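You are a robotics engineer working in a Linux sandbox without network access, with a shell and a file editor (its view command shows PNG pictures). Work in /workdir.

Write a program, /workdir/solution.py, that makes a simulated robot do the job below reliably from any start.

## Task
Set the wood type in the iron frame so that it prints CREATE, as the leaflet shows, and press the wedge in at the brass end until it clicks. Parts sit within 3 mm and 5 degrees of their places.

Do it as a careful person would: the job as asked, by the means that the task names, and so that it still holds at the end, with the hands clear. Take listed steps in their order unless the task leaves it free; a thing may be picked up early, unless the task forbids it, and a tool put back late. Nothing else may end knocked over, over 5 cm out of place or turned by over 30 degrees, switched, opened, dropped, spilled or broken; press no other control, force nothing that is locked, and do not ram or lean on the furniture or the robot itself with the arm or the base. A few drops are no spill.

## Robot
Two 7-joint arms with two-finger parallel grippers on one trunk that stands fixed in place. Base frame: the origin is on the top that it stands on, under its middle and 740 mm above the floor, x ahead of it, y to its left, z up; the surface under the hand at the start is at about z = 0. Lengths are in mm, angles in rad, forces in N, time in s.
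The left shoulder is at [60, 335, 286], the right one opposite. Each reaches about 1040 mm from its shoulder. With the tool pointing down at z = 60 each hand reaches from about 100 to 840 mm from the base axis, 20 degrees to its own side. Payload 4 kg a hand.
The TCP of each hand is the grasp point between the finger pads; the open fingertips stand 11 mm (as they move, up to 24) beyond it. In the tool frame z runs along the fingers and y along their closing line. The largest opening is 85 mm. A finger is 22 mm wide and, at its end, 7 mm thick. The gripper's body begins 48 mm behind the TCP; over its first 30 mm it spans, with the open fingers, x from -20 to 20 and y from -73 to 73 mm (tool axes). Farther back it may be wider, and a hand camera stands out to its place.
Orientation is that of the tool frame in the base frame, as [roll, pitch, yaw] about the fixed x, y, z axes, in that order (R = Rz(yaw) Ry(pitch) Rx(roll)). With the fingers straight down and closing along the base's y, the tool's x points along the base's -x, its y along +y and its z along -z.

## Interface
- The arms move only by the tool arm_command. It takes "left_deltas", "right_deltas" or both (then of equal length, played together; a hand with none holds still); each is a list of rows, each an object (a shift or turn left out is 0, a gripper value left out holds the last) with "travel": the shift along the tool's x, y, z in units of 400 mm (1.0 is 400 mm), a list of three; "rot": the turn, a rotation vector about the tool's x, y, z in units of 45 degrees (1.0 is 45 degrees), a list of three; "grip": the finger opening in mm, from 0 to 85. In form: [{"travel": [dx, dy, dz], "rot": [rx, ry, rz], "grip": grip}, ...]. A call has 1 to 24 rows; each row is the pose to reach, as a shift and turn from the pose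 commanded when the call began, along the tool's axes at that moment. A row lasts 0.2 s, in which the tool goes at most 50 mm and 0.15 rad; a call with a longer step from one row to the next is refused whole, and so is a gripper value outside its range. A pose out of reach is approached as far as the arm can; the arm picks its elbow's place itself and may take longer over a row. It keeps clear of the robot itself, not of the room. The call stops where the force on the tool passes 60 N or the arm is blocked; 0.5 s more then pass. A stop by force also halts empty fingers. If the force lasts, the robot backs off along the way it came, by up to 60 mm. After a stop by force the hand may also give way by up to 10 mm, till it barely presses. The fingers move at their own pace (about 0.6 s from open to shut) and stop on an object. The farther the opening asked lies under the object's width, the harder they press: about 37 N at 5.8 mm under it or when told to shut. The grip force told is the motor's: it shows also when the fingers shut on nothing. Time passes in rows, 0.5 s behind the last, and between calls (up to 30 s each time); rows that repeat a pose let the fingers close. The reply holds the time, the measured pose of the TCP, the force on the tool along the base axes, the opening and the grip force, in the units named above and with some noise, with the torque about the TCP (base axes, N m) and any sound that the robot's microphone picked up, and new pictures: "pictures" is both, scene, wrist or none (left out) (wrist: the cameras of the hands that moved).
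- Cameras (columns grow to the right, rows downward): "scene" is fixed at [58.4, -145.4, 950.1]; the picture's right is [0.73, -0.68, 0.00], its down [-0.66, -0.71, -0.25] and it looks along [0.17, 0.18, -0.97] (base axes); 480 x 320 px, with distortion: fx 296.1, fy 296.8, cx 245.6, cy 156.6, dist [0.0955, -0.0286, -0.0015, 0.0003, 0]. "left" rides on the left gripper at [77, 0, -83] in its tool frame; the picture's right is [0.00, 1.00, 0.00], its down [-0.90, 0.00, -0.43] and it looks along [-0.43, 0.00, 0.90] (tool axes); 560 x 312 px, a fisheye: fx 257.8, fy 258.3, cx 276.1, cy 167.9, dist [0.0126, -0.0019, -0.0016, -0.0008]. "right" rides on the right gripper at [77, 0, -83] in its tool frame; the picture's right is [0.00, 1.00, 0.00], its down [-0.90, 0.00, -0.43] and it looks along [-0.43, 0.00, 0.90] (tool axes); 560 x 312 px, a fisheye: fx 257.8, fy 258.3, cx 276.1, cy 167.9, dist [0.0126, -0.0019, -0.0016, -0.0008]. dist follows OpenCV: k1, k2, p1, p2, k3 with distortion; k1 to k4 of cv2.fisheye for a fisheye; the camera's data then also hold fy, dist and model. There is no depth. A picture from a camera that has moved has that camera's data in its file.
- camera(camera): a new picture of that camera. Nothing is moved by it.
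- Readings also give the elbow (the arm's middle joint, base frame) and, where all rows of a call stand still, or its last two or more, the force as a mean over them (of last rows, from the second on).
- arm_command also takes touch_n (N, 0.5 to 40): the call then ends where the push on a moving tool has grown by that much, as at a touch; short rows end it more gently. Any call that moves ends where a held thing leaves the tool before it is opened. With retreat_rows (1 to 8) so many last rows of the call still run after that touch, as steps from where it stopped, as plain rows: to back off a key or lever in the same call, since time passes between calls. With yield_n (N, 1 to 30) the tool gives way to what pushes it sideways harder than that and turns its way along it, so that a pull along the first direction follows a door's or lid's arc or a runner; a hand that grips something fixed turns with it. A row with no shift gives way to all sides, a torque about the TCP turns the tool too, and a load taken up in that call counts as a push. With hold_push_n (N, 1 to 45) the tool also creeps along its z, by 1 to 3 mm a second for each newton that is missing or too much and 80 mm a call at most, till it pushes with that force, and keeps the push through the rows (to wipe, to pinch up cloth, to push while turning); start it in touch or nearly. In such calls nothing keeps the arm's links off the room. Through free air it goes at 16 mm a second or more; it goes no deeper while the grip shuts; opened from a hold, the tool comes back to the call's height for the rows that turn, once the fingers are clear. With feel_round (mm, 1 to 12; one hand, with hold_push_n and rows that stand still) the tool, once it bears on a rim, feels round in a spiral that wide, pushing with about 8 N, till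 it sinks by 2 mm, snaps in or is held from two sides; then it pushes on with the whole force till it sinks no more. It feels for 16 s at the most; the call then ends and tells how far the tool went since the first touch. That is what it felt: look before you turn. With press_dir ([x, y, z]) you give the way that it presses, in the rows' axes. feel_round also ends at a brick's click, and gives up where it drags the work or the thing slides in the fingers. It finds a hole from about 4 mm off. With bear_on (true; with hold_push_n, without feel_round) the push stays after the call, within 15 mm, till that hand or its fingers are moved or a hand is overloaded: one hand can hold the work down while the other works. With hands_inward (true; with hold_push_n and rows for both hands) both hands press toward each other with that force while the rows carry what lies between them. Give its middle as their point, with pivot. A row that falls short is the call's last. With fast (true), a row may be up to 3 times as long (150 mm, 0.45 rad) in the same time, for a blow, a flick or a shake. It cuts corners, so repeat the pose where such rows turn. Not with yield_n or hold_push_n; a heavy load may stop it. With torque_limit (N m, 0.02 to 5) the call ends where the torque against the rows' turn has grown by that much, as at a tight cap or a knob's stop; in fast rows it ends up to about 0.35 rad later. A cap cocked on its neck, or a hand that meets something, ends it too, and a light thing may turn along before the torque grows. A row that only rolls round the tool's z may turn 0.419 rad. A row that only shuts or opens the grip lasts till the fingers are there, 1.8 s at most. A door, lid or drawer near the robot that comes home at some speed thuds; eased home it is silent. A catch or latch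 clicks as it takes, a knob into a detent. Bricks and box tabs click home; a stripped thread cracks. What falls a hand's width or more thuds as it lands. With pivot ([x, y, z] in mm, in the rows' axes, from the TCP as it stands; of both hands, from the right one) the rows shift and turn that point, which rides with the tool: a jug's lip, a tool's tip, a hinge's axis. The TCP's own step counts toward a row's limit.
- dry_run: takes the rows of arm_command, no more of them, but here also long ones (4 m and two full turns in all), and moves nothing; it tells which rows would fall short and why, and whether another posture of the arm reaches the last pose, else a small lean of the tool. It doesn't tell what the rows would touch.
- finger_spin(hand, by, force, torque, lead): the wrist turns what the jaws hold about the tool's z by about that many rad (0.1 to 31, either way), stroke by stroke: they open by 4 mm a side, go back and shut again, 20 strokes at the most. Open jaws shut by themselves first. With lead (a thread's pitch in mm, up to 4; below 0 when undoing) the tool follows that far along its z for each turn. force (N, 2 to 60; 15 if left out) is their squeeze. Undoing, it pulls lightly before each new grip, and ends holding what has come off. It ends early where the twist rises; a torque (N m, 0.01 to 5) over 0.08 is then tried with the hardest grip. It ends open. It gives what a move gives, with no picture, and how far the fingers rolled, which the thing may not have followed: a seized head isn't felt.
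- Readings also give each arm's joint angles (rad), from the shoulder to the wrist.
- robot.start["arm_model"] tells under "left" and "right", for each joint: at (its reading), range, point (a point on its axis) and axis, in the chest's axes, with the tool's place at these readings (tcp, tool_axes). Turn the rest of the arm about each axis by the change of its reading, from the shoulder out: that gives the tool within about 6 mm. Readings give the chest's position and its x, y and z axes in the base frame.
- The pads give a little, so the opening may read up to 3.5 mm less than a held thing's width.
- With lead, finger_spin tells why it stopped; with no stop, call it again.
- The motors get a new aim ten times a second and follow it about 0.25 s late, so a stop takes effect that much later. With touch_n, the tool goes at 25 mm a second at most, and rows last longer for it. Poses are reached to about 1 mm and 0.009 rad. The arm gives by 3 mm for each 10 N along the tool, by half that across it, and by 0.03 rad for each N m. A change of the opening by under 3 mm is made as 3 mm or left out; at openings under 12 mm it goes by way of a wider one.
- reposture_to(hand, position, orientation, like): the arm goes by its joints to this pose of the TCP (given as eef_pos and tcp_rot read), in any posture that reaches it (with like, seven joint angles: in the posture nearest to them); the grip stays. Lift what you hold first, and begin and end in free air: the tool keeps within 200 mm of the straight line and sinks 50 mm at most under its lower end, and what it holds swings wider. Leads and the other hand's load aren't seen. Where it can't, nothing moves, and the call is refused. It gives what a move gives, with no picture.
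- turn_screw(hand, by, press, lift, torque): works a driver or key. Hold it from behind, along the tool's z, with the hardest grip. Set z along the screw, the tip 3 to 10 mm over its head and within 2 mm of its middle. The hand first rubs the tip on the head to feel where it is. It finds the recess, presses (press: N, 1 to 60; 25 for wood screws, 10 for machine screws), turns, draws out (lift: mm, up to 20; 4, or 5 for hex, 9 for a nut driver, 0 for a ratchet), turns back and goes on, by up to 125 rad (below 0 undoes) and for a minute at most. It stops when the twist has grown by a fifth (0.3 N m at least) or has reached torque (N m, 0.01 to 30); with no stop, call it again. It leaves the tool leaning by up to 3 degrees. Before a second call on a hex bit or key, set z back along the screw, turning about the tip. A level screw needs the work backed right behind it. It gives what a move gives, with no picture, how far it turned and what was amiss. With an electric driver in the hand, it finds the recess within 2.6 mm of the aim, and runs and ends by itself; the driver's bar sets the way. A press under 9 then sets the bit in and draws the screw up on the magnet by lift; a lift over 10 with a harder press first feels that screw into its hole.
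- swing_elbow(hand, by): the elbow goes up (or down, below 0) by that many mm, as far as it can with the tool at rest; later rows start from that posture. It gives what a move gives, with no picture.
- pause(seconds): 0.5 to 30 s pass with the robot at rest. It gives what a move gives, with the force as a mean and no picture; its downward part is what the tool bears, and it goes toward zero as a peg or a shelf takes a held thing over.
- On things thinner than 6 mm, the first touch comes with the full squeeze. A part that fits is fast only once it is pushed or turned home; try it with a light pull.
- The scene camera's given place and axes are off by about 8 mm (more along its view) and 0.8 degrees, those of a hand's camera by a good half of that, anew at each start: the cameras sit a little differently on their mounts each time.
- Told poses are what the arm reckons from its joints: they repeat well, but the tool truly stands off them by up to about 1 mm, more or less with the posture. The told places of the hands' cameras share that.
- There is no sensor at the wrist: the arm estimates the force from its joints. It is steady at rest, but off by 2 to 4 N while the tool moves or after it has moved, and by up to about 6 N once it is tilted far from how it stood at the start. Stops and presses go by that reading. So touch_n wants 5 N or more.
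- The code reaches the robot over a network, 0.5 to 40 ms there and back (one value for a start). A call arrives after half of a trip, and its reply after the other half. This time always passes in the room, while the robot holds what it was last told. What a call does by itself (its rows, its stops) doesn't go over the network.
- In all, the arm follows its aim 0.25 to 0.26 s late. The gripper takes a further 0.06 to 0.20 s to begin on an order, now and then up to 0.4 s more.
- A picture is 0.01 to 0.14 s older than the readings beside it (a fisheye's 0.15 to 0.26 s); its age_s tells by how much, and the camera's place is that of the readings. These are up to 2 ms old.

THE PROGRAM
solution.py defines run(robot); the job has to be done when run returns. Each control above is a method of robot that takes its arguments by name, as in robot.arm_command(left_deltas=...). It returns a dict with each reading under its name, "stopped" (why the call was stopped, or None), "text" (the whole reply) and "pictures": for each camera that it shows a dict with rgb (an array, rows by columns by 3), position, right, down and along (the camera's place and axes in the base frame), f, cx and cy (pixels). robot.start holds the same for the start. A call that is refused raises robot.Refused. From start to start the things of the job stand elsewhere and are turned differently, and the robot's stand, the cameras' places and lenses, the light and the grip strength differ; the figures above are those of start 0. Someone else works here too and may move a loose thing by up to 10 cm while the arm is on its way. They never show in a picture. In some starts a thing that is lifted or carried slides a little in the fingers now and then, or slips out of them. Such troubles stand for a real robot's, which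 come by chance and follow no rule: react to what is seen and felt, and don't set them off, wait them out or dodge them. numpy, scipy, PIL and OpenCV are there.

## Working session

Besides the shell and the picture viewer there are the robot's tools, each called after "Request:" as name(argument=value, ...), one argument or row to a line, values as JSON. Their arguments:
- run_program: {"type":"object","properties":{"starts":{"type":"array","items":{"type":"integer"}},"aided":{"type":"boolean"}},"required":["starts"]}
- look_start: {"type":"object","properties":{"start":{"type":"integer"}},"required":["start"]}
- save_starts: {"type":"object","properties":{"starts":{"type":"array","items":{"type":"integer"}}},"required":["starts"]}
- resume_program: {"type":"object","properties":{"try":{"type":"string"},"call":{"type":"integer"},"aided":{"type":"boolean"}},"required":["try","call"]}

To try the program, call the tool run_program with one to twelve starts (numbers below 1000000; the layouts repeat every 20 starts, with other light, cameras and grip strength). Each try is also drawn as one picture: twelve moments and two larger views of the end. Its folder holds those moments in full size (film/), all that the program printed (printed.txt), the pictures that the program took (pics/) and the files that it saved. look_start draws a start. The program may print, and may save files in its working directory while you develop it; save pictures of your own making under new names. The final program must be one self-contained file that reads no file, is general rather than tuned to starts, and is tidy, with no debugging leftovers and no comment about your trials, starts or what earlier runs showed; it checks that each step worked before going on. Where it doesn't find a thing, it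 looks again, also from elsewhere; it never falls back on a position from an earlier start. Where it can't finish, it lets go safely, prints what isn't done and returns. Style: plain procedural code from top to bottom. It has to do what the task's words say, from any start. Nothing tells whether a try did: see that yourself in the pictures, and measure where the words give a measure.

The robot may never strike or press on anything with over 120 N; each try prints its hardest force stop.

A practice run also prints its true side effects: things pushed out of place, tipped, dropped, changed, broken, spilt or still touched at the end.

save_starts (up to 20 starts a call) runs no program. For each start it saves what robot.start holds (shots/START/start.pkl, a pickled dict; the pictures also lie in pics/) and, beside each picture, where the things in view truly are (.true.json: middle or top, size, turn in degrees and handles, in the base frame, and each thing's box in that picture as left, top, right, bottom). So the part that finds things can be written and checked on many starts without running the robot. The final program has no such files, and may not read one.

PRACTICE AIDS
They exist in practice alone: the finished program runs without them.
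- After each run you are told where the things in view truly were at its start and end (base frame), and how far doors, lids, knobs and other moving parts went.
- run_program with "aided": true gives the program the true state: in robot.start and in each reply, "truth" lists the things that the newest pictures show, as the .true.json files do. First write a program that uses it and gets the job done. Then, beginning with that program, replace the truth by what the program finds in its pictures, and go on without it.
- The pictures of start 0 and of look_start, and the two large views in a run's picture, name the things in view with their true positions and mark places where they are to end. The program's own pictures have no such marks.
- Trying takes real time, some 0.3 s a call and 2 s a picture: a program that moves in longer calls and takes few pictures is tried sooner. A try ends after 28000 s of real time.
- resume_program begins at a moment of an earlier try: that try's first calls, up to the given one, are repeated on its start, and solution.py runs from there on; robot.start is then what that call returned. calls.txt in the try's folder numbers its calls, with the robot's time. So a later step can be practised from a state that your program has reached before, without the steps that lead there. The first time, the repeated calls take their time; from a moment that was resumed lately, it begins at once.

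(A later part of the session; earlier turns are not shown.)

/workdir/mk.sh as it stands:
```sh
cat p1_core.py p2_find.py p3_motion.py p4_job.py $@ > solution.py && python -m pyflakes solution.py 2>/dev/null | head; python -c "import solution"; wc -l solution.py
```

```bash
cd /workdir && grep -v "swing\|^\.\.\." runs/030_start4317/printed.txt | cut -c1-190
```

```text
  locate_frame True
    dry: l row 7, 8 (row 7: the arm would meet the robot's body; short by 0.0 mm and 0.367 rad; another posture of the ar
  calibrate frame(179.5 5.7 9.0 17° m0.91 s0.90)
  calibrate frame(178.1 6.3 9.0 17° m0.94 s0.90)
     fit check_line frame [0.2 0. ] 0.1° m0.92
  line 
  find_parts K(240.9 286.6 16.5 -95° s0.92) A(239.0 144.2 16.5 -85° s0.90) R(319.5 147.6 16.5 -100° s0.92) E(235.9 217.0 16.5 0° s0.90) flower(318.0 220.1 16.5 -75° s0.93)
  find_parts N(247.1 -329.0 16.5 -80° s0.89) E(247.5 -258.3 16.5 -100° s0.91) C(243.0 -186.9 16.5 -85° s0.92) T(321.1 -186.5 16.5 85° s0.93) wedge(325.7 -259.8 16.5 0°)
STEP #107 C pic 18 setbacks 0
  plan_setting right [ 242.9 -185.7   14.    -1.5   -0.1] -> [254.2  28.1  16.    0.3  -0.1] gap 48
     fit pick C [0.5 0.3] -0.3° m0.83
  pick [ 243.2 -186.1   14.    -1.4   -0.1]
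     fit seat C [0.6 0.7] 0.0° m0.73
     fit seat frame [ 0.  -0.1] -0.0° m0.70
  seat True
     fit check_line frame [-0.2  0.2] 0.1° m0.92
  line C-1
  advance True
STEP #135 R pic 21 setbacks 0
  plan_setting right [319.6 148.1  14.   -1.7   0. ] -> [230.6  21.2  16.    0.3  -0. ] gap 48
     fit pick R [-0.7  0. ] 0.8° m0.93
  pick [318.7 148.9  14.   -1.7   0. ]
     fit seat R [1.4 0.7] 0.0° m0.79
     fit seat frame [ 0.  -0.3] 0.0° m0.67
  seat True
     fit check_line frame [-0.   0.5] 0.0° m0.86
  line C+0 R-1
  advance True
STEP #161 E pic 24 setbacks 0
  plan_setting left [ 248.  -255.9   14.     1.4    0. ] -> [205.6  13.8  16.    3.4  -0. ] gap 48
     fit pick E [-0.1 -0.3] 0.1° m0.83
    >#176 pick l the held thing left the tool; the commanded pose i  [246.6, -256.5, 74.6] [-0.6, 0.9, -1.1] 
  pick [ 247.5 -256.7   14.     1.4    0. ]
  find_parts N(246.3 -329.2 16.5 -80° s0.90) T(321.1 -187.4 16.5 85° s0.91) E(250.1 -259.6 16.5 -105° s0.94) wedge(327.4 -258.9 16.5 0°)
     fit check_line frame [ 0.3 -0. ] -0.1° m0.93
  line C+0 R-1
  advance False
STEP #187 E pic 27 setbacks 1
    dry: l row 7, 8 (row 7: joint 7 at its end (1 is at the shoulder); short by 1.0 mm and 0.698 rad; another posture of 
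    dry: l row 7, 8, 9 (row 7: joint 7 at its end (1 is at the shoulder); short by 1.0 mm and 0.785 rad; another posture 
    dry: l row 7, 8 (row 7: the arm would meet the robot's body; short by 1.0 mm and 0.611 rad; another posture of the ar
    dry: l row 7, 8, 9 (row 7: joint 7 at its end (1 is at the shoulder); short by 1.0 mm and 0.698 rad; another posture 
  examine E(250.1 -259.3 16.8 -104° m0.84 s0.94)
     truth letter e block [249.0, -260.0, 17.0] -104.0 tilt 0
  plan_setting left [ 250.7 -256.8   14.     1.3    0. ] -> [205.9  13.8  16.    3.4  -0. ] gap 48
     fit pick E [-0.2  0. ] 0.2° m0.85
  pick [ 250.8 -256.7   14.     1.3    0. ]
     fit seat E [ 2.3 -0.1] 0.0° m0.75
     fit seat frame [ 0.4 -0.3] 0.1° m0.92
  seat True
     fit check_line frame [-0.6  0.3] -0.1° m0.80
  line C+0 R+0 E-1
  advance True
STEP #246 A pic 34 setbacks 0
  plan_setting left [239.  144.2  14.    1.7   0. ] -> [184.4   7.4  16.    3.4  -0. ] gap 48
     fit pick A [-0.4 -0.1] -0.2° m0.90
  pick [238.8 145.1  14.    1.7   0. ]
     fit seat A [1.8 0.2] 0.0° m0.78
     fit seat frame [0.3 0.1] 0.0° m0.89
  seat True
     fit check_line frame [ 0.1 -0.1] 0.1° m0.82
  line C+0 R+0 E-1 A-0
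  advance True
STEP #271 T pic 37 setbacks 0
  plan_setting right [ 321.  -188.9   14.    -1.7    0. ] -> [158.8  -0.3  16.   -2.9  -0. ] gap 48
     fit pick T [ 0.7 -0.3] -1.0° m0.89
  pick [ 321.3 -188.3   14.    -1.7    0. ]
     fit seat T [-0.9  0.7] 0.0° m0.69
     fit seat frame [-0.1 -0. ] 0.0° m0.89
  seat True
     fit check_line frame [ 0.1 -0.3] 0.0° m0.87
  line C+0 R+0 E-1 A-1 T-1
  advance True
STEP #301 E pic 40 setbacks 0
  plan_setting right [233.1 217.   14.   -3.1  -0.1] -> [135.6  -7.7  16.   -2.8  -0.1] gap 48
     fit pick E [0.9 0.1] 1.1° m0.89
  pick [233.  217.1  14.   -3.1  -0.1]
     fit seat E [-0.3  0.6] 0.0° m0.79
     fit seat frame [-0.   0.3] -0.0° m0.97
  seat True
     fit check_line frame [-0.   0.1] -0.0° m0.87
  line C+0 R+0 E-1 A-0 T-1 E-2
  advance True
STEP #326 flower pic 43 setbacks 0
    dry: r row 7, 8 (row 7: joint 7 at its end (1 is at the shoulder); short by 49.0 mm and 0.035 rad; another posture of
  plan_setting right [319.  216.4  14.   -1.3  -0.1] -> [114.3 -13.6  16.   -2.8  -0.1] gap 48
     fit pick flower [-0.8 -0.5] 1.0° m0.94
  pick [318.6 216.5  14.   -1.3  -0.1]
     fit seat flower [-1.4  1. ] 0.0° m0.83
     fit seat frame [-0. -0.] -0.0° m0.98
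  seat True
     fit check_line frame [-0.1  0.1] 0.0° m0.90
  line C+0 R+0 E-1 A-1 T-1 E-2 f-1
  advance True
STEP #352 wedge pic 46 setbacks 0
  examine wedge(325.2 -259.0 16.5 99° m0.73)
     truth red wedge [324.0, -259.0, 16.0] -80.0 tilt 0
  plan_setting right [ 326.3 -265.7   14.    -1.4   -0.1] -> [ 94.9 -19.4  16.   -2.8  -0.1] gap 47
     fit pick wedge [ 1.  -0.1] 0.2° m0.84
    >#390 pick r the held thing left the tool; the commanded pose i  [324.3, -261.8, 74.3] [-2.3, -1.5, -0.1] 
  pick [ 326.3 -264.7   14.    -1.4   -0.1]
  find_parts N(246.5 -329.0 16.5 -80° s0.89) wedge(322.2 -260.6 16.5 0°)
     fit check_line frame [-0.3 -0.1] -0.1° m0.84
  line C+0 R+0 E-1 A-0 T-1 E-1 f-1
  advance False
STEP #409 wedge pic 53 setbacks 1
  examine wedge(320.8 -259.6 16.5 101° m0.70)
     truth red wedge [320.0, -261.0, 16.0] -79.0 tilt 0
    dry: r row 7, 8 (row 7: joint 6, 7 at its end (1 is at the shoulder); short by 2.0 mm and 0.401 rad; another posture 
  plan_setting right [ 322.1 -266.3   14.    -1.4   -0.1] -> [ 94.6 -19.4  16.   -2.9  -0.1] gap 47
     fit pick wedge [ 0.5 -0. ] 0.3° m0.86
  pick [ 322.1 -265.8   14.    -1.4   -0.1]
    >#444 advance r the held thing left the tool; the commanded pose i  [161.1, -88.6, 73.3] [0.2, -0.8, -0.8] 
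  find_parts wedge(206.8 -79.1 10.5 0°)
     fit check_line frame [ 0. -0.] 0.1° m0.88
  line C+0 R+0 E-1 A-0 T-1 E-2 f-1
  find_parts wedge(206.7 -79.4 10.5 0°)
  advance False
STEP #459 wedge pic 60 setbacks 2
  examine wedge(206.7 -79.0 10.5 6° up[-0.0, 0.0, -1.0] m0.84)
     truth red wedge [206.0, -79.0, 11.0] -174.0 tilt 180
  plan_moving right [206.  -79.1   9.7   0.1   0.7] -> [290.  -70.5   9.1  -1.6  -0.6] gap 47
     fit pick wedge [ 0.4 -0.1] -0.1° m0.95
  pick [206.4 -79.    9.7   0.1   0.7]
  find_parts wedge(291.0 -67.9 10.5 0°)
     fit check_line frame [0.2 0.2] -0.0° m0.86
  line C+0 R+0 E-1 A-0 T-1 E-2 f-1
  advance True
STEP #518 wedge pic 67 setbacks 0
  examine wedge(290.4 -67.3 7.0 -90° up[1.0, 0.0, -0.0] m0.82) face[-0. -1. -0.]
     truth red wedge [289.0, -68.0, 7.0] -90.0 tilt 90
  plan_moving left [290.4 -67.8   7.9   1.6  -0.6] -> [290.6 -70.3  12.9  -0.5   0.7] gap 47
     fit pick wedge [-0.  -0.2] -0.2° m0.70
  pick [290.6 -67.8   7.9   1.6  -0.6]
  find_parts wedge(293.6 -70.9 10.5 0°)
     fit check_line frame [ 0.  -0.4] -0.1° m0.90
  line C+0 R+0 E-1 A-0 T-1 E-1 f-1
  advance True
STEP #581 wedge pic 74 setbacks 0
  examine wedge(293.1 -71.7 10.5 151° m0.79)
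     truth red wedge [292.0, -72.0, 11.0] 150.0 tilt 0
  plan_setting right [287.2 -68.4   8.   -3.7  -0.1] -> [ 94.9 -19.6  16.   -2.9  -0.1] gap 47
     fit pick wedge [-0.4  0. ] 0.1° m0.78
  pick [286.9 -68.2   8.   -3.7  -0.1]
     fit seat wedge [1.8 0.8] 0.0° m0.74
     fit seat frame [-0.   0.5] 0.2° m0.97
  seat True
     fit check_line frame [-0.1 -0.2] -0.0° m0.86
  line C+0 R+0 E-1 A-1 T-1 E-1 f-1 w-0
  advance True
    >#638 press_wedge r None snap [93.7, -18.2, 53.0] [-3.0, -2.9, 25.2] 25
    SHORT #639 rise right [ 95.  -18.6  70.   -2.9   0. ] [ 95.7 -19.   62.1  -2.8   0. ] [ 1.5  0.4  0.1  2.2 -0.1  0.5 -1.1] [70.1, -164.0, 671.8]
  press_wedge True
     fit check_line frame [0.1 0.4] -0.0° m0.92
  line C+0 R+0 E-1 A-0 T-1 E-1 f-1 w-0
CREATE is set and the wedge has clicked.
pictures 82 cpu 51 widest elbow {'left': 361.2, 'right': 372.1}
```

```bash
cd /workdir && sh mk.sh && awk 'length>120' solution.py | wc -l && python -m pyflakes solution.py 2>&1 | head; cp solution.py bak/final_v2.py; grep -n "open(\|truth\|print(" solution.py; cat check.py; cat t38.py
```

```text
1329 solution.py
0
python3.13: No module named pyflakes
1329:    print(f'Not done: {undone}.' if undone else 'CREATE is set and the wedge has clicked.')
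import sys,math,numpy as np
# rows: start | frame | C | R | E | A | T | E | flower | wedge   (x y z yaw)
slots=dict(C=79,R=53.9,E1=29.8,A=5.2,T=-20.4,E2=-43.5,F=-64.6,W=-81.7)
for line in sys.stdin.read().strip().split('\n'):
    s,*b=line.split('|'); b=[np.array(x.split(),float) for x in b]; f=b[0]; a=math.radians(f[3])
    R=np.array([[math.cos(a),-math.sin(a)],[math.sin(a),math.cos(a)]])
    P=[((p[:2]-f[:2])@R,p[2],p[3]-f[3]) for p in b[1:]]
    if P[2][0][0]<P[5][0][0]: P[2],P[5]=P[5],P[2]
    e=[math.hypot(p[0][0]-v,p[0][1]) for p,v in zip(P,slots.values())]
    t=[abs((p[2]+m/2)%m-m/2) for p,m in zip(P,[360]*6+[180]*2)]
    print(s,'worst place %.1f mm, worst turn %.0f deg, z'%(max(e),max(t)),[int(p[1]) for p in P])
import sys,glob,json,numpy as np
from PIL import Image, ImageDraw
d=sys.argv[1]; lo,hi=int(sys.argv[2]),int(sys.argv[3])
F=sorted(glob.glob(d+'/pics/*_left.png')+glob.glob(d+'/pics/*_right.png'),key=lambda p:int(p.split('/')[-1].split('_')[0]))[2:]
print(len(F)); ims=[]
for i,f in list(enumerate(F))[lo:hi]:
    j=json.load(open(f[:-3]+'json')); im=Image.open(f).convert('RGB').crop((110,0,450,280)).resize((238,196))
    ImageDraw.Draw(im).text((2,2),'%d %s %d %d %d'%(i,f.split('/')[-1][:5],*j['position']),fill='yellow',stroke_width=1,stroke_fill='black'); ims.append(np.array(im))
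ims+=[ims[0]*0]*(-len(ims)%8)
Image.fromarray(np.vstack([np.hstack(ims[i:i+8]) for i in range(0,len(ims),8)])).save(sys.argv[4] if len(sys.argv)>4 else 'tmp/a.png')
```

Request:
run_program(
  starts=[7700,7701,7702,7703,7704,7705,7706,7707,7708,7709],
)

```text
start 7700: the program ran to its end; ended at 473 s after 375 calls; force stops 0; side effects: none; picture: runs/031_start7700/film.png
truly, at the start (base frame, mm): iron type frame middle [239.0, -23.0, 9.0], turned -20.0 degrees; letter c block middle [223.0, -156.0, 17.0], turned -87.0 degrees; letter r block middle [320.0, 230.0, 17.0], turned -96.0 degrees; letter e block middle [233.0, 295.0, 17.0], turned 4.0 degrees; letter a block middle [240.0, 223.0, 17.0], turned -82.0 degrees; letter t block middle [301.0, -163.0, 17.0], turned 79.0 degrees; letter e block middle [221.0, -228.0, 17.0], turned -105.0 degrees; flower block middle [315.0, 302.0, 17.0], turned -71.0 degrees; red wedge middle [299.0, -235.0, 16.0], turned -85.0 degrees; word stamp leaflet middle [549.0, -75.0, 133.0], turned -95.0 degrees; wedge tray middle [279.0, -229.0, 6.0], turned -93.0 degrees; letter n block middle [215.0, -298.0, 17.0], turned -84.0 degrees; letter tray middle [295.0, 299.0, 6.0], turned -86.0 degrees; letter k block middle [234.0, 365.0, 17.0], turned -93.0 degrees
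truly, at the end (base frame, mm): iron type frame middle [239.0, -23.0, 9.0], turned -20.0 degrees; letter c block middle [313.0, -50.0, 20.0], turned -20.0 degrees; letter r block middle [289.0, -41.0, 20.0], turned -20.0 degrees; letter e block middle [197.0, -9.0, 20.0], turned -20.0 degrees; letter a block middle [243.0, -25.0, 20.0], turned -20.0 degrees; letter t block middle [219.0, -16.0, 20.0], turned -20.0 degrees; letter e block middle [267.0, -33.0, 20.0], turned -20.0 degrees; flower block middle [178.0, -1.0, 20.0], turned 160.0 degrees; red wedge middle [161.0, 5.0, 19.0], turned 160.0 degrees; pink t-shirt middle [265.0, 557.0, 22.0], its own corners (two of the hem, then the upper outer ends) [[288.0, 507.0, 3.0], [259.0, 561.0, 2.0], [327.0, 590.0, 1.0], [150.0, 513.0, 2.0]], the middle of its top edge [230.0, 602.0, 2.0], 22% lying open
CREATE is set and the wedge has clicked.

start 7701: the program ran to its end; ended at 542 s after 432 calls; force stops 0; side effects: none; picture: runs/031_start7701/film.png
truly, at the start (base frame, mm): iron type frame middle [305.0, 68.0, 9.0], turned -169.0 degrees; letter c block middle [265.0, -168.0, 17.0], turned -86.0 degrees; letter r block middle [356.0, 271.0, 17.0], turned -102.0 degrees; letter e block middle [276.0, 343.0, 17.0], turned -2.0 degrees; letter a block middle [276.0, 271.0, 17.0], turned -88.0 degrees; letter t block middle [343.0, -172.0, 17.0], turned 80.0 degrees; letter e block middle [265.0, -240.0, 17.0], turned -104.0 degrees; flower block middle [358.0, 343.0, 17.0], turned -77.0 degrees; red wedge middle [343.0, -244.0, 16.0], turned -84.0 degrees; word stamp leaflet middle [592.0, 106.0, 133.0], turned -87.0 degrees; letter tray middle [338.0, 341.0, 6.0], turned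 -92.0 degrees; wedge tray middle [323.0, -239.0, 6.0], turned -92.0 degrees; letter k block middle [284.0, 413.0, 17.0], turned -99.0 degrees; letter n block middle [260.0, -309.0, 17.0], turned -83.0 degrees; pink t-shirt middle [315.0, 607.0, 22.0], its own corners (two of the hem, then the upper outer ends) [[338.0, 557.0, 3.0], [309.0, 611.0, 2.0], [377.0, 640.0, 1.0], [200.0, 563.0, 2.0]], the middle of its top edge [280.0, 652.0, 2.0], 22% lying open
truly, at the end (base frame, mm): iron type frame middle [305.0, 68.0, 9.0], turned -169.0 degrees; letter c block middle [228.0, 53.0, 20.0], turned -169.0 degrees; letter r block middle [252.0, 58.0, 20.0], turned -169.0 degrees; letter e block middle [348.0, 77.0, 20.0], turned -169.0 degrees; letter a block middle [300.0, 68.0, 20.0], turned -169.0 degrees; letter t block middle [325.0, 72.0, 20.0], turned -169.0 degrees; letter e block middle [276.0, 63.0, 20.0], turned -169.0 degrees; flower block middle [369.0, 81.0, 20.0], turned -169.0 degrees; red wedge middle [386.0, 85.0, 19.0], turned 11.0 degrees; letter k block middle [284.0, 413.0, 17.0], turned -99.0 degrees; letter tray middle [338.0, 341.0, 6.0], turned -92.0 degrees; pink t-shirt middle [315.0, 607.0, 22.0], its own corners (two of the hem, then the upper outer ends) [[338.0, 557.0, 3.0], [309.0, 611.0, 2.0], [377.0, 640.0, 1.0], [200.0, 563.0, 2.0]], the middle of its top edge [280.0, 652.0, 2.0], 22% lying open
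CREATE is set and the wedge has clicked.

start 7702: the program ran to its end; ended at 482 s after 370 calls; force stops 0; side effects: none; picture: runs/031_start7702/film.png
truly, at the start (base frame, mm): iron type frame middle [228.0, 1.0, 9.0], turned 110.0 degrees; letter c block middle [215.0, -226.0, 17.0], turned -77.0 degrees; letter r block middle [293.0, 179.0, 17.0], turned -101.0 degrees; letter e block middle [212.0, 250.0, 17.0], turned -1.0 degrees; letter a block middle [213.0, 178.0, 17.0], turned -87.0 degrees; letter t block middle [293.0, -219.0, 17.0], turned 89.0 degrees; letter e block middle [225.0, -297.0, 17.0], turned -95.0 degrees; flower block middle [294.0, 251.0, 17.0], turned -76.0 degrees; red wedge middle [303.0, -290.0, 16.0], turned -75.0 degrees; word stamp leaflet middle [545.0, -11.0, 133.0], turned -89.0 degrees; wedge tray middle [283.0, -289.0, 6.0], turned -83.0 degrees; letter tray middle [274.0, 249.0, 6.0], turned -91.0 degrees; letter n block middle [231.0, -367.0, 17.0], turned -74.0 degrees; letter k block middle [219.0, 320.0, 17.0], turned -98.0 degrees
truly, at the end (base frame, mm): iron type frame middle [228.0, 1.0, 9.0], turned 110.0 degrees; letter c block middle [202.0, 75.0, 20.0], turned 110.0 degrees; letter r block middle [210.0, 52.0, 20.0], turned 110.0 degrees; letter e block middle [243.0, -40.0, 20.0], turned 110.0 degrees; letter a block middle [226.0, 6.0, 20.0], turned 110.0 degrees; letter t block middle [235.0, -18.0, 20.0], turned 110.0 degrees; letter e block middle [218.0, 29.0, 20.0], turned 110.0 degrees; flower block middle [250.0, -60.0, 20.0], turned -70.0 degrees; red wedge middle [256.0, -77.0, 19.0], turned -70.0 degrees
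CREATE is set and the wedge has clicked.

start 7703: the program ran to its end; ended at 512 s after 400 calls; force stops 0; side effects: none; picture: runs/031_start7703/film.png
truly, at the start (base frame, mm): iron type frame middle [288.0, 13.0, 9.0], turned -75.0 degrees; letter c block middle [245.0, -171.0, 17.0], turned -87.0 degrees; letter r block middle [306.0, 208.0, 17.0], turned -102.0 degrees; letter e block middle [227.0, 281.0, 17.0], turned -2.0 degrees; letter a block middle [226.0, 209.0, 17.0], turned -88.0 degrees; letter t block middle [323.0, -176.0, 17.0], turned 79.0 degrees; letter e block middle [244.0, -243.0, 17.0], turned -105.0 degrees; flower block middle [309.0, 280.0, 17.0], turned -77.0 degrees; red wedge middle [322.0, -248.0, 16.0], turned -85.0 degrees; word stamp leaflet middle [564.0, -26.0, 133.0], turned -91.0 degrees; wedge tray middle [302.0, -243.0, 6.0], turned -93.0 degrees; letter tray middle [289.0, 279.0, 6.0], turned -92.0 degrees; letter n block middle [239.0, -313.0, 17.0], turned -84.0 degrees; letter k block middle [236.0, 351.0, 17.0], turned -99.0 degrees
truly, at the end (base frame, mm): iron type frame middle [288.0, 13.0, 9.0], turned -75.0 degrees; letter c block middle [308.0, -63.0, 20.0], turned -75.0 degrees; letter r block middle [301.0, -39.0, 20.0], turned -75.0 degrees; letter e block middle [276.0, 56.0, 20.0], turned -75.0 degrees; letter a block middle [289.0, 8.0, 20.0], turned -75.0 degrees; letter t block middle [282.0, 33.0, 20.0], turned -75.0 degrees; letter e block middle [295.0, -15.0, 20.0], turned -75.0 degrees; flower block middle [270.0, 76.0, 20.0], turned -75.0 degrees; red wedge middle [266.0, 93.0, 19.0], turned -75.0 degrees; pink t-shirt middle [265.0, 557.0, 22.0], its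 own corners (two of the hem, then the upper outer ends) [[288.0, 507.0, 3.0], [259.0, 561.0, 2.0], [327.0, 590.0, 1.0], [150.0, 513.0, 2.0]], the middle of its top edge [230.0, 602.0, 2.0], 22% lying open
CREATE is set and the wedge has clicked.

start 7704: the program ran to its end; ended at 518 s after 416 calls; force stops 0; side effects: none; picture: runs/031_start7704/film.png
truly, at the start (base frame, mm): iron type frame middle [278.0, 43.0, 9.0], turned -142.0 degrees; letter c block middle [272.0, -120.0, 17.0], turned -88.0 degrees; letter r block middle [364.0, 211.0, 17.0], turned -95.0 degrees; letter e block middle [276.0, 274.0, 17.0], turned 5.0 degrees; letter a block middle [284.0, 203.0, 17.0], turned -81.0 degrees; letter t block middle [350.0, -128.0, 17.0], turned 78.0 degrees; letter e block middle [268.0, -192.0, 17.0], turned -106.0 degrees; flower block middle [358.0, 283.0, 17.0], turned -70.0 degrees; red wedge middle [346.0, -200.0, 16.0], turned -86.0 degrees; letter tray middle [338.0, 279.0, 6.0], turned -85.0 degrees; word stamp leaflet middle [605.0, -34.0, 133.0], turned -92.0 degrees; wedge tray middle [326.0, -194.0, 6.0], turned -94.0 degrees; letter k block middle [277.0, 345.0, 17.0], turned -92.0 degrees; letter n block middle [261.0, -261.0, 17.0], turned -85.0 degrees
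truly, at the end (base frame, mm): iron type frame middle [278.0, 43.0, 9.0], turned -142.0 degrees; letter c block middle [216.0, -5.0, 20.0], turned -142.0 degrees; letter r block middle [236.0, 10.0, 20.0], turned -142.0 degrees; letter e block middle [314.0, 69.0, 20.0], turned -142.0 degrees; letter a block middle [275.0, 40.0, 20.0], turned -142.0 degrees; letter t block middle [295.0, 55.0, 20.0], turned -142.0 degrees; letter e block middle [255.0, 25.0, 20.0], turned -142.0 degrees; flower block middle [330.0, 82.0, 20.0], turned 38.0 degrees; red wedge middle [344.0, 93.0, 19.0], turned 37.0 degrees; letter k block middle [277.0, 345.0, 17.0], turned -92.0 degrees; pink t-shirt middle [315.0, 607.0, 22.0], its own corners (two of the hem, then the upper outer ends) [[338.0, 556.0, 3.0], [309.0, 611.0, 2.0], [377.0, 639.0, 1.0], [200.0, 563.0, 2.0]], the middle of its top edge [280.0, 652.0, 2.0], 22% lying open
CREATE is set and the wedge has clicked.

start 7705: the program ran to its end; ended at 693 s after 524 calls; force stops 0; side effects: none; picture: runs/031_start7705/film.png
truly, at the start (base frame, mm): iron type frame middle [307.0, 49.0, 9.0], turned 138.0 degrees; letter c block middle [287.0, -153.0, 17.0], turned -92.0 degrees; letter r block middle [351.0, 277.0, 17.0], turned -106.0 degrees; letter e block middle [277.0, 355.0, 17.0], turned -6.0 degrees; letter a block middle [271.0, 284.0, 17.0], turned -92.0 degrees; letter t block middle [364.0, -166.0, 17.0], turned 74.0 degrees; letter e block middle [279.0, -225.0, 17.0], turned -110.0 degrees; flower block middle [359.0, 348.0, 17.0], turned -81.0 degrees; red wedge middle [356.0, -238.0, 16.0], turned -90.0 degrees; word stamp leaflet middle [611.0, 103.0, 133.0], turned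 -90.0 degrees; letter tray middle [339.0, 349.0, 6.0], turned -96.0 degrees; wedge tray middle [337.0, -231.0, 6.0], turned -98.0 degrees; letter k block middle [291.0, 424.0, 17.0], turned -103.0 degrees; letter n block middle [267.0, -294.0, 17.0], turned -89.0 degrees
truly, at the end (base frame, mm): iron type frame middle [307.0, 49.0, 9.0], turned 138.0 degrees; letter c block middle [249.0, 102.0, 20.0], turned 138.0 degrees; letter r block middle [268.0, 85.0, 20.0], turned 138.0 degrees; letter e block middle [340.0, 19.0, 20.0], turned 138.0 degrees; letter a block middle [304.0, 52.0, 20.0], turned 138.0 degrees; letter t block middle [323.0, 35.0, 20.0], turned 138.0 degrees; letter e block middle [286.0, 69.0, 20.0], turned 138.0 degrees; flower block middle [355.0, 5.0, 20.0], turned -42.0 degrees; red wedge middle [369.0, -7.0, 19.0], turned 138.0 degrees; letter k block middle [291.0, 424.0, 17.0], turned -103.0 degrees; letter tray middle [339.0, 349.0, 6.0], turned -96.0 degrees; pink t-shirt middle [315.0, 607.0, 22.0], its own corners (two of the hem, then the upper outer ends) [[338.0, 556.0, 3.0], [309.0, 611.0, 2.0], [377.0, 639.0, 1.0], [200.0, 563.0, 2.0]], the middle of its top edge [280.0, 652.0, 2.0], 22% lying open
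CREATE is set and the wedge has clicked.

start 7706: the program ran to its end; ended at 762 s after 544 calls; force stops 0; side effects: none; picture: runs/031_start7706/film.png
truly, at the start (base frame, mm): iron type frame middle [292.0, 65.0, 9.0], turned 88.0 degrees; letter c block middle [268.0, -176.0, 17.0], turned -82.0 degrees; letter r block middle [360.0, 275.0, 17.0], turned -95.0 degrees; letter e block middle [273.0, 337.0, 17.0], turned 5.0 degrees; letter a block middle [281.0, 266.0, 17.0], turned -81.0 degrees; letter t block middle [346.0, -176.0, 17.0], turned 84.0 degrees; letter e block middle [272.0, -248.0, 17.0], turned -100.0 degrees; flower block middle [354.0, 346.0, 17.0], turned -70.0 degrees; red wedge middle [350.0, -248.0, 16.0], turned -80.0 degrees; word stamp leaflet middle [584.0, 39.0, 133.0], turned -90.0 degrees; wedge tray middle [330.0, -244.0, 6.0], turned -88.0 degrees; letter tray middle [334.0, 343.0, 6.0], turned -85.0 degrees; letter n block middle [272.0, -318.0, 17.0], turned -79.0 degrees; letter k block middle [272.0, 407.0, 17.0], turned -92.0 degrees
truly, at the end (base frame, mm): iron type frame middle [292.0, 65.0, 9.0], turned 89.0 degrees; letter c block middle [294.0, 144.0, 20.0], turned 89.0 degrees; letter r block middle [294.0, 119.0, 20.0], turned 89.0 degrees; letter e block middle [291.0, 21.0, 20.0], turned 89.0 degrees; letter a block middle [292.0, 70.0, 20.0], turned 89.0 degrees; letter t block middle [292.0, 44.0, 20.0], turned 89.0 degrees; letter e block middle [293.0, 95.0, 20.0], turned 89.0 degrees; flower block middle [291.0, 0.0, 20.0], turned -91.0 degrees; red wedge middle [290.0, -18.0, 19.0], turned -91.0 degrees; letter k block middle [272.0, 407.0, 17.0], turned -92.0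 degrees; letter tray middle [334.0, 343.0, 6.0], turned -85.0 degrees; pink t-shirt middle [315.0, 607.0, 22.0], its own corners (two of the hem, then the upper outer ends) [[338.0, 557.0, 3.0], [309.0, 611.0, 2.0], [377.0, 640.0, 1.0], [200.0, 563.0, 2.0]], the middle of its top edge [280.0, 652.0, 2.0], 22% lying open; letter n block middle [272.0, -318.0, 17.0], turned -79.0 degrees
CREATE is set and the wedge has clicked.

start 7707: the program ran to its end; ended at 431 s after 350 calls; force stops 0; side effects: none; picture: runs/031_start7707/film.png
truly, at the start (base frame, mm): iron type frame middle [372.0, 108.0, 9.0], turned -20.0 degrees; letter c block middle [295.0, -143.0, 17.0], turned -87.0 degrees; letter r block middle [362.0, 258.0, 17.0], turned -92.0 degrees; letter e block middle [271.0, 317.0, 17.0], turned 8.0 degrees; letter a block middle [283.0, 246.0, 17.0], turned -78.0 degrees; letter t block middle [373.0, -148.0, 17.0], turned 79.0 degrees; letter e block middle [294.0, -215.0, 17.0], turned -105.0 degrees; flower block middle [352.0, 330.0, 17.0], turned -67.0 degrees; red wedge middle [372.0, -220.0, 16.0], turned -85.0 degrees; word stamp leaflet middle [612.0, 17.0, 133.0], turned -89.0 degrees; letter tray middle [333.0, 325.0, 6.0], turned -82.0 degrees; wedge tray middle [352.0, -215.0, 6.0], turned -93.0 degrees; letter k block middle [268.0, 387.0, 17.0], turned -89.0 degrees; letter n block middle [289.0, -285.0, 17.0], turned -84.0 degrees; pink t-shirt middle [315.0, 607.0, 22.0], its own corners (two of the hem, then the upper outer ends) [[338.0, 556.0, 3.0], [309.0, 611.0, 2.0], [377.0, 639.0, 1.0], [200.0, 563.0, 2.0]], the middle of its top edge [280.0, 652.0, 2.0], 22% lying open
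truly, at the end (base frame, mm): iron type frame middle [372.0, 109.0, 9.0], turned -20.0 degrees; letter c block middle [446.0, 82.0, 20.0], turned -20.0 degrees; letter r block middle [422.0, 90.0, 20.0], turned -20.0 degrees; letter e block middle [331.0, 124.0, 20.0], turned -20.0 degrees; letter a block middle [377.0, 107.0, 20.0], turned -20.0 degrees; letter t block middle [353.0, 115.0, 20.0], turned -20.0 degrees; letter e block middle [400.0, 99.0, 20.0], turned -20.0 degrees; flower block middle [311.0, 131.0, 20.0], turned -20.0 degrees; red wedge middle [294.0, 137.0, 19.0], turned 160.0 degrees; letter k block middle [268.0, 387.0, 17.0], turned -89.0 degrees; pink t-shirt middle [315.0, 607.0, 22.0], its own corners (two of the hem, then the upper outer ends) [[338.0, 556.0, 3.0], [309.0, 611.0, 2.0], [377.0, 639.0, 1.0], [200.0, 563.0, 2.0]], the middle of its top edge [280.0, 652.0, 2.0], 22% lying open; letter tray middle [333.0, 325.0, 6.0], turned -82.0 degrees
CREATE is set and the wedge has clicked.

start 7708: the program ran to its end; ended at 671 s after 489 calls; force stops 0; side effects: none; picture: runs/031_start7708/film.png
truly, at the start (base frame, mm): iron type frame middle [260.0, 60.0, 9.0], turned 59.0 degrees; letter c block middle [271.0, -182.0, 17.0], turned -76.0 degrees; letter r block middle [358.0, 266.0, 17.0], turned -104.0 degrees; letter e block middle [281.0, 341.0, 17.0], turned -4.0 degrees; letter a block middle [279.0, 269.0, 17.0], turned -90.0 degrees; letter t block middle [348.0, -173.0, 17.0], turned 90.0 degrees; letter e block middle [283.0, -253.0, 17.0], turned -94.0 degrees; flower block middle [363.0, 338.0, 17.0], turned -79.0 degrees; red wedge middle [361.0, -244.0, 16.0], turned -74.0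 degrees; word stamp leaflet middle [603.0, 27.0, 133.0], turned -92.0 degrees; wedge tray middle [340.0, -243.0, 6.0], turned -82.0 degrees; letter tray middle [343.0, 337.0, 6.0], turned -94.0 degrees; letter k block middle [291.0, 411.0, 17.0], turned -101.0 degrees; letter n block middle [291.0, -322.0, 17.0], turned -73.0 degrees
truly, at the end (base frame, mm): iron type frame middle [260.0, 60.0, 9.0], turned 59.0 degrees; letter c block middle [300.0, 127.0, 20.0], turned 59.0 degrees; letter r block middle [287.0, 106.0, 20.0], turned 59.0 degrees; letter e block middle [237.0, 22.0, 20.0], turned 59.0 degrees; letter a block middle [262.0, 64.0, 20.0], turned 59.0 degrees; letter t block middle [249.0, 42.0, 20.0], turned 59.0 degrees; letter e block middle [275.0, 85.0, 20.0], turned 59.0 degrees; flower block middle [226.0, 4.0, 20.0], turned -121.0 degrees; red wedge middle [217.0, -11.0, 19.0], turned -121.0 degrees; letter k block middle [291.0, 411.0, 17.0], turned -101.0 degrees; letter tray middle [343.0, 337.0, 6.0], turned -94.0 degrees; pink t-shirt middle [315.0, 607.0, 22.0], its own corners (two of the hem, then the upper outer ends) [[338.0, 557.0, 3.0], [309.0, 611.0, 2.0], [377.0, 640.0, 1.0], [200.0, 563.0, 2.0]], the middle of its top edge [280.0, 652.0, 2.0], 22% lying open; letter n block middle [291.0, -322.0, 17.0], turned -73.0 degrees
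CREATE is set and the wedge has clicked.

start 7709: the program ran to its end; ended at 484 s after 374 calls; force stops 0; side effects: none; picture: runs/031_start7709/film.png
truly, at the start (base frame, mm): iron type frame middle [253.0, 11.0, 9.0], turned -180.0 degrees; letter c block middle [241.0, -178.0, 17.0], turned -85.0 degrees; letter r block middle [314.0, 231.0, 17.0], turned -97.0 degrees; letter e block middle [229.0, 296.0, 17.0], turned 3.0 degrees; letter a block middle [234.0, 224.0, 17.0], turned -83.0 degrees; letter t block middle [319.0, -182.0, 17.0], turned 81.0 degrees; letter e block middle [241.0, -250.0, 17.0], turned -103.0 degrees; flower block middle [310.0, 303.0, 17.0], turned -72.0 degrees; red wedge middle [319.0, -254.0, 16.0], turned -83.0 degrees; word stamp leaflet middle [546.0, -52.0, 133.0], turned -90.0 degrees; wedge tray middle [299.0, -249.0, 6.0], turned -91.0 degrees; letter tray middle [290.0, 299.0, 6.0], turned -87.0 degrees; letter n block middle [238.0, -320.0, 17.0], turned -82.0 degrees; letter k block middle [231.0, 366.0, 17.0], turned -94.0 degrees
truly, at the end (base frame, mm): iron type frame middle [253.0, 11.0, 9.0], turned -180.0 degrees; letter c block middle [174.0, 10.0, 20.0], turned -180.0 degrees; letter r block middle [199.0, 11.0, 20.0], turned -180.0 degrees; letter e block middle [297.0, 11.0, 20.0], turned -180.0 degrees; letter a block middle [248.0, 11.0, 20.0], turned -180.0 degrees; letter t block middle [274.0, 11.0, 20.0], turned -180.0 degrees; letter e block middle [223.0, 11.0, 20.0], turned -180.0 degrees; flower block middle [318.0, 11.0, 20.0], turned 0.0 degrees; red wedge middle [336.0, 11.0, 19.0], turned 0.0 degrees; pink t-shirt middle [265.0, 557.0, 22.0], its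 own corners (two of the hem, then the upper outer ends) [[288.0, 507.0, 3.0], [259.0, 561.0, 2.0], [327.0, 590.0, 1.0], [150.0, 513.0, 2.0]], the middle of its top edge [230.0, 602.0, 2.0], 22% lying open
CREATE is set and the wedge has clicked.
```

```bash
cd /workdir && python check.py <<'E'
7700|239 -23 9 -20|313 -50 20 -20|289 -41 20 -20|197 -9 20 -20|243 -25 20 -20|219 -16 20 -20|267 -33 20 -20|178 -1 20 160|161 5 19 160
7701|305 68 9 -169|228 53 20 -169|252 58 20 -169|348 77 20 -169|300 68 20 -169|325 72 20 -169|276 63 20 -169|369 81 20 -169|386 85 19 11
7702|228 1 9 110|202 75 20 110|210 52 20 110|243 -40 20 110|226 6 20 110|235 -18 20 110|218 29 20 110|250 -60 20 -70|256 -77 19 -70
7703|288 13 9 -75|308 -63 20 -75|301 -39 20 -75|276 56 20 -75|289 8 20 -75|282 33 20 -75|295 -15 20 -75|270 76 20 -75|266 93 19 -75
7704|278 43 9 -142|216 -5 20 -142|236 10 20 -142|314 69 20 -142|275 40 20 -142|295 55 20 -142|255 25 20 -142|330 82 20 38|344 93 19 37
7705|307 49 9 138|249 102 20 138|268 85 20 138|340 19 20 138|304 52 20 138|323 35 20 138|286 69 20 138|355 5 20 -42|369 -7 19 138
7706|292 65 9 89|294 144 20 89|294 119 20 89|291 21 20 89|292 70 20 89|292 44 20 89|293 95 20 89|291 0 20 -91|290 -18 19 -91
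7707|372 109 9 -20|446 82 20 -20|422 90 20 -20|331 124 20 -20|377 107 20 -20|353 115 20 -20|400 99 20 -20|311 131 20 -20|294 137 19 160
7708|260 60 9 59|300 127 20 59|287 106 20 59|237 22 20 59|262 64 20 59|249 42 20 59|275 85 20 59|226 4 20 -121|217 -11 19 -121
7709|253 11 9 -180|174 10 20 -180|199 11 20 -180|297 11 20 -180|248 11 20 -180|274 11 20 -180|223 11 20 -180|318 11 20 0|336 11 19 0
E
cat > t52.py <<'E'
import sys,glob,numpy as np
from PIL import Image, ImageDraw
ims=[]
for d in sorted(glob.glob('runs/%s_start*'%sys.argv[1])):
    F=sorted(glob.glob(d+'/pics/*_left.png')+glob.glob(d+'/pics/*_right.png'),key=lambda p:int(p.split('/')[-1].split('_')[0]))[2:]
    print(d,len(F))
    im=Image.open(F[-1]).convert('RGB').crop((130,20,430,200)).resize((500,300),Image.BICUBIC)
    ImageDraw.Draw(im).text((2,2),d[-4:],fill='yellow',stroke_width=1,stroke_fill='black'); ims.append(np.array(im))
ims+=[ims[0]*0]*(-len(ims)%3)
Image.fromarray(np.vstack([np.hstack(ims[i:i+3]) for i in range(0,len(ims),3)])).save('tmp/a.png')
E
python t52.py 031
```

```text
7700 worst place 1.4 mm, worst turn 0 deg, z [20, 20, 20, 20, 20, 20, 20, 19]
7701 worst place 1.6 mm, worst turn 0 deg, z [20, 20, 20, 20, 20, 20, 20, 19]
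7702 worst place 1.2 mm, worst turn 0 deg, z [20, 20, 20, 20, 20, 20, 20, 19]
7703 worst place 1.4 mm, worst turn 0 deg, z [20, 20, 20, 20, 20, 20, 20, 19]
7704 worst place 1.9 mm, worst turn 1 deg, z [20, 20, 20, 20, 20, 20, 20, 19]
7705 worst place 1.9 mm, worst turn 0 deg, z [20, 20, 20, 20, 20, 20, 20, 19]
7706 worst place 1.4 mm, worst turn 0 deg, z [20, 20, 20, 20, 20, 20, 20, 19]
7707 worst place 1.2 mm, worst turn 0 deg, z [20, 20, 20, 20, 20, 20, 20, 19]
7708 worst place 1.3 mm, worst turn 0 deg, z [20, 20, 20, 20, 20, 20, 20, 19]
7709 worst place 1.3 mm, worst turn 0 deg, z [20, 20, 20, 20, 20, 20, 20, 19]
runs/031_start7700 47
runs/031_start7701 54
runs/031_start7702 47
runs/031_start7703 47
runs/031_start7704 54
runs/031_start7705 68
runs/031_start7706 66
runs/031_start7707 47
runs/031_start7708 61
runs/031_start7709 47
```

View /workdir/tmp/a.png

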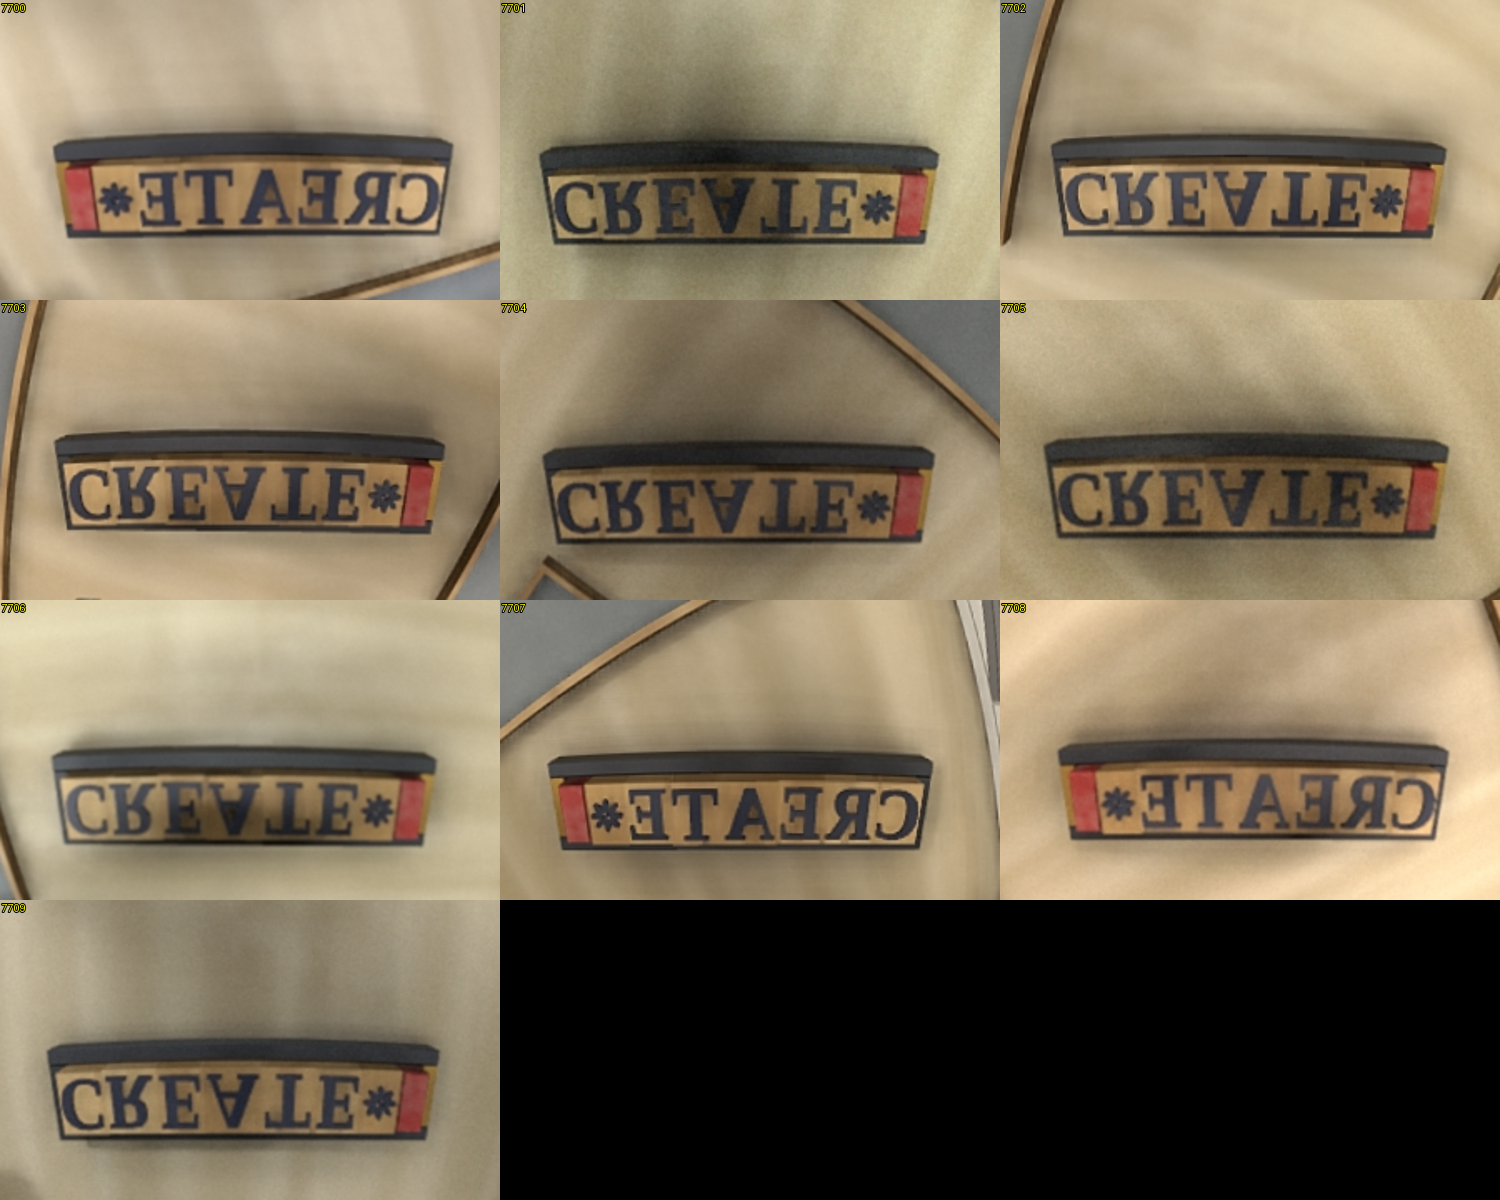

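```bash
cd /workdir && python t38.py runs/031_start7705 17 68 tmp/a.png; python t38.py runs/031_start7706 17 66 tmp/b.png
```

```text
68
66
```

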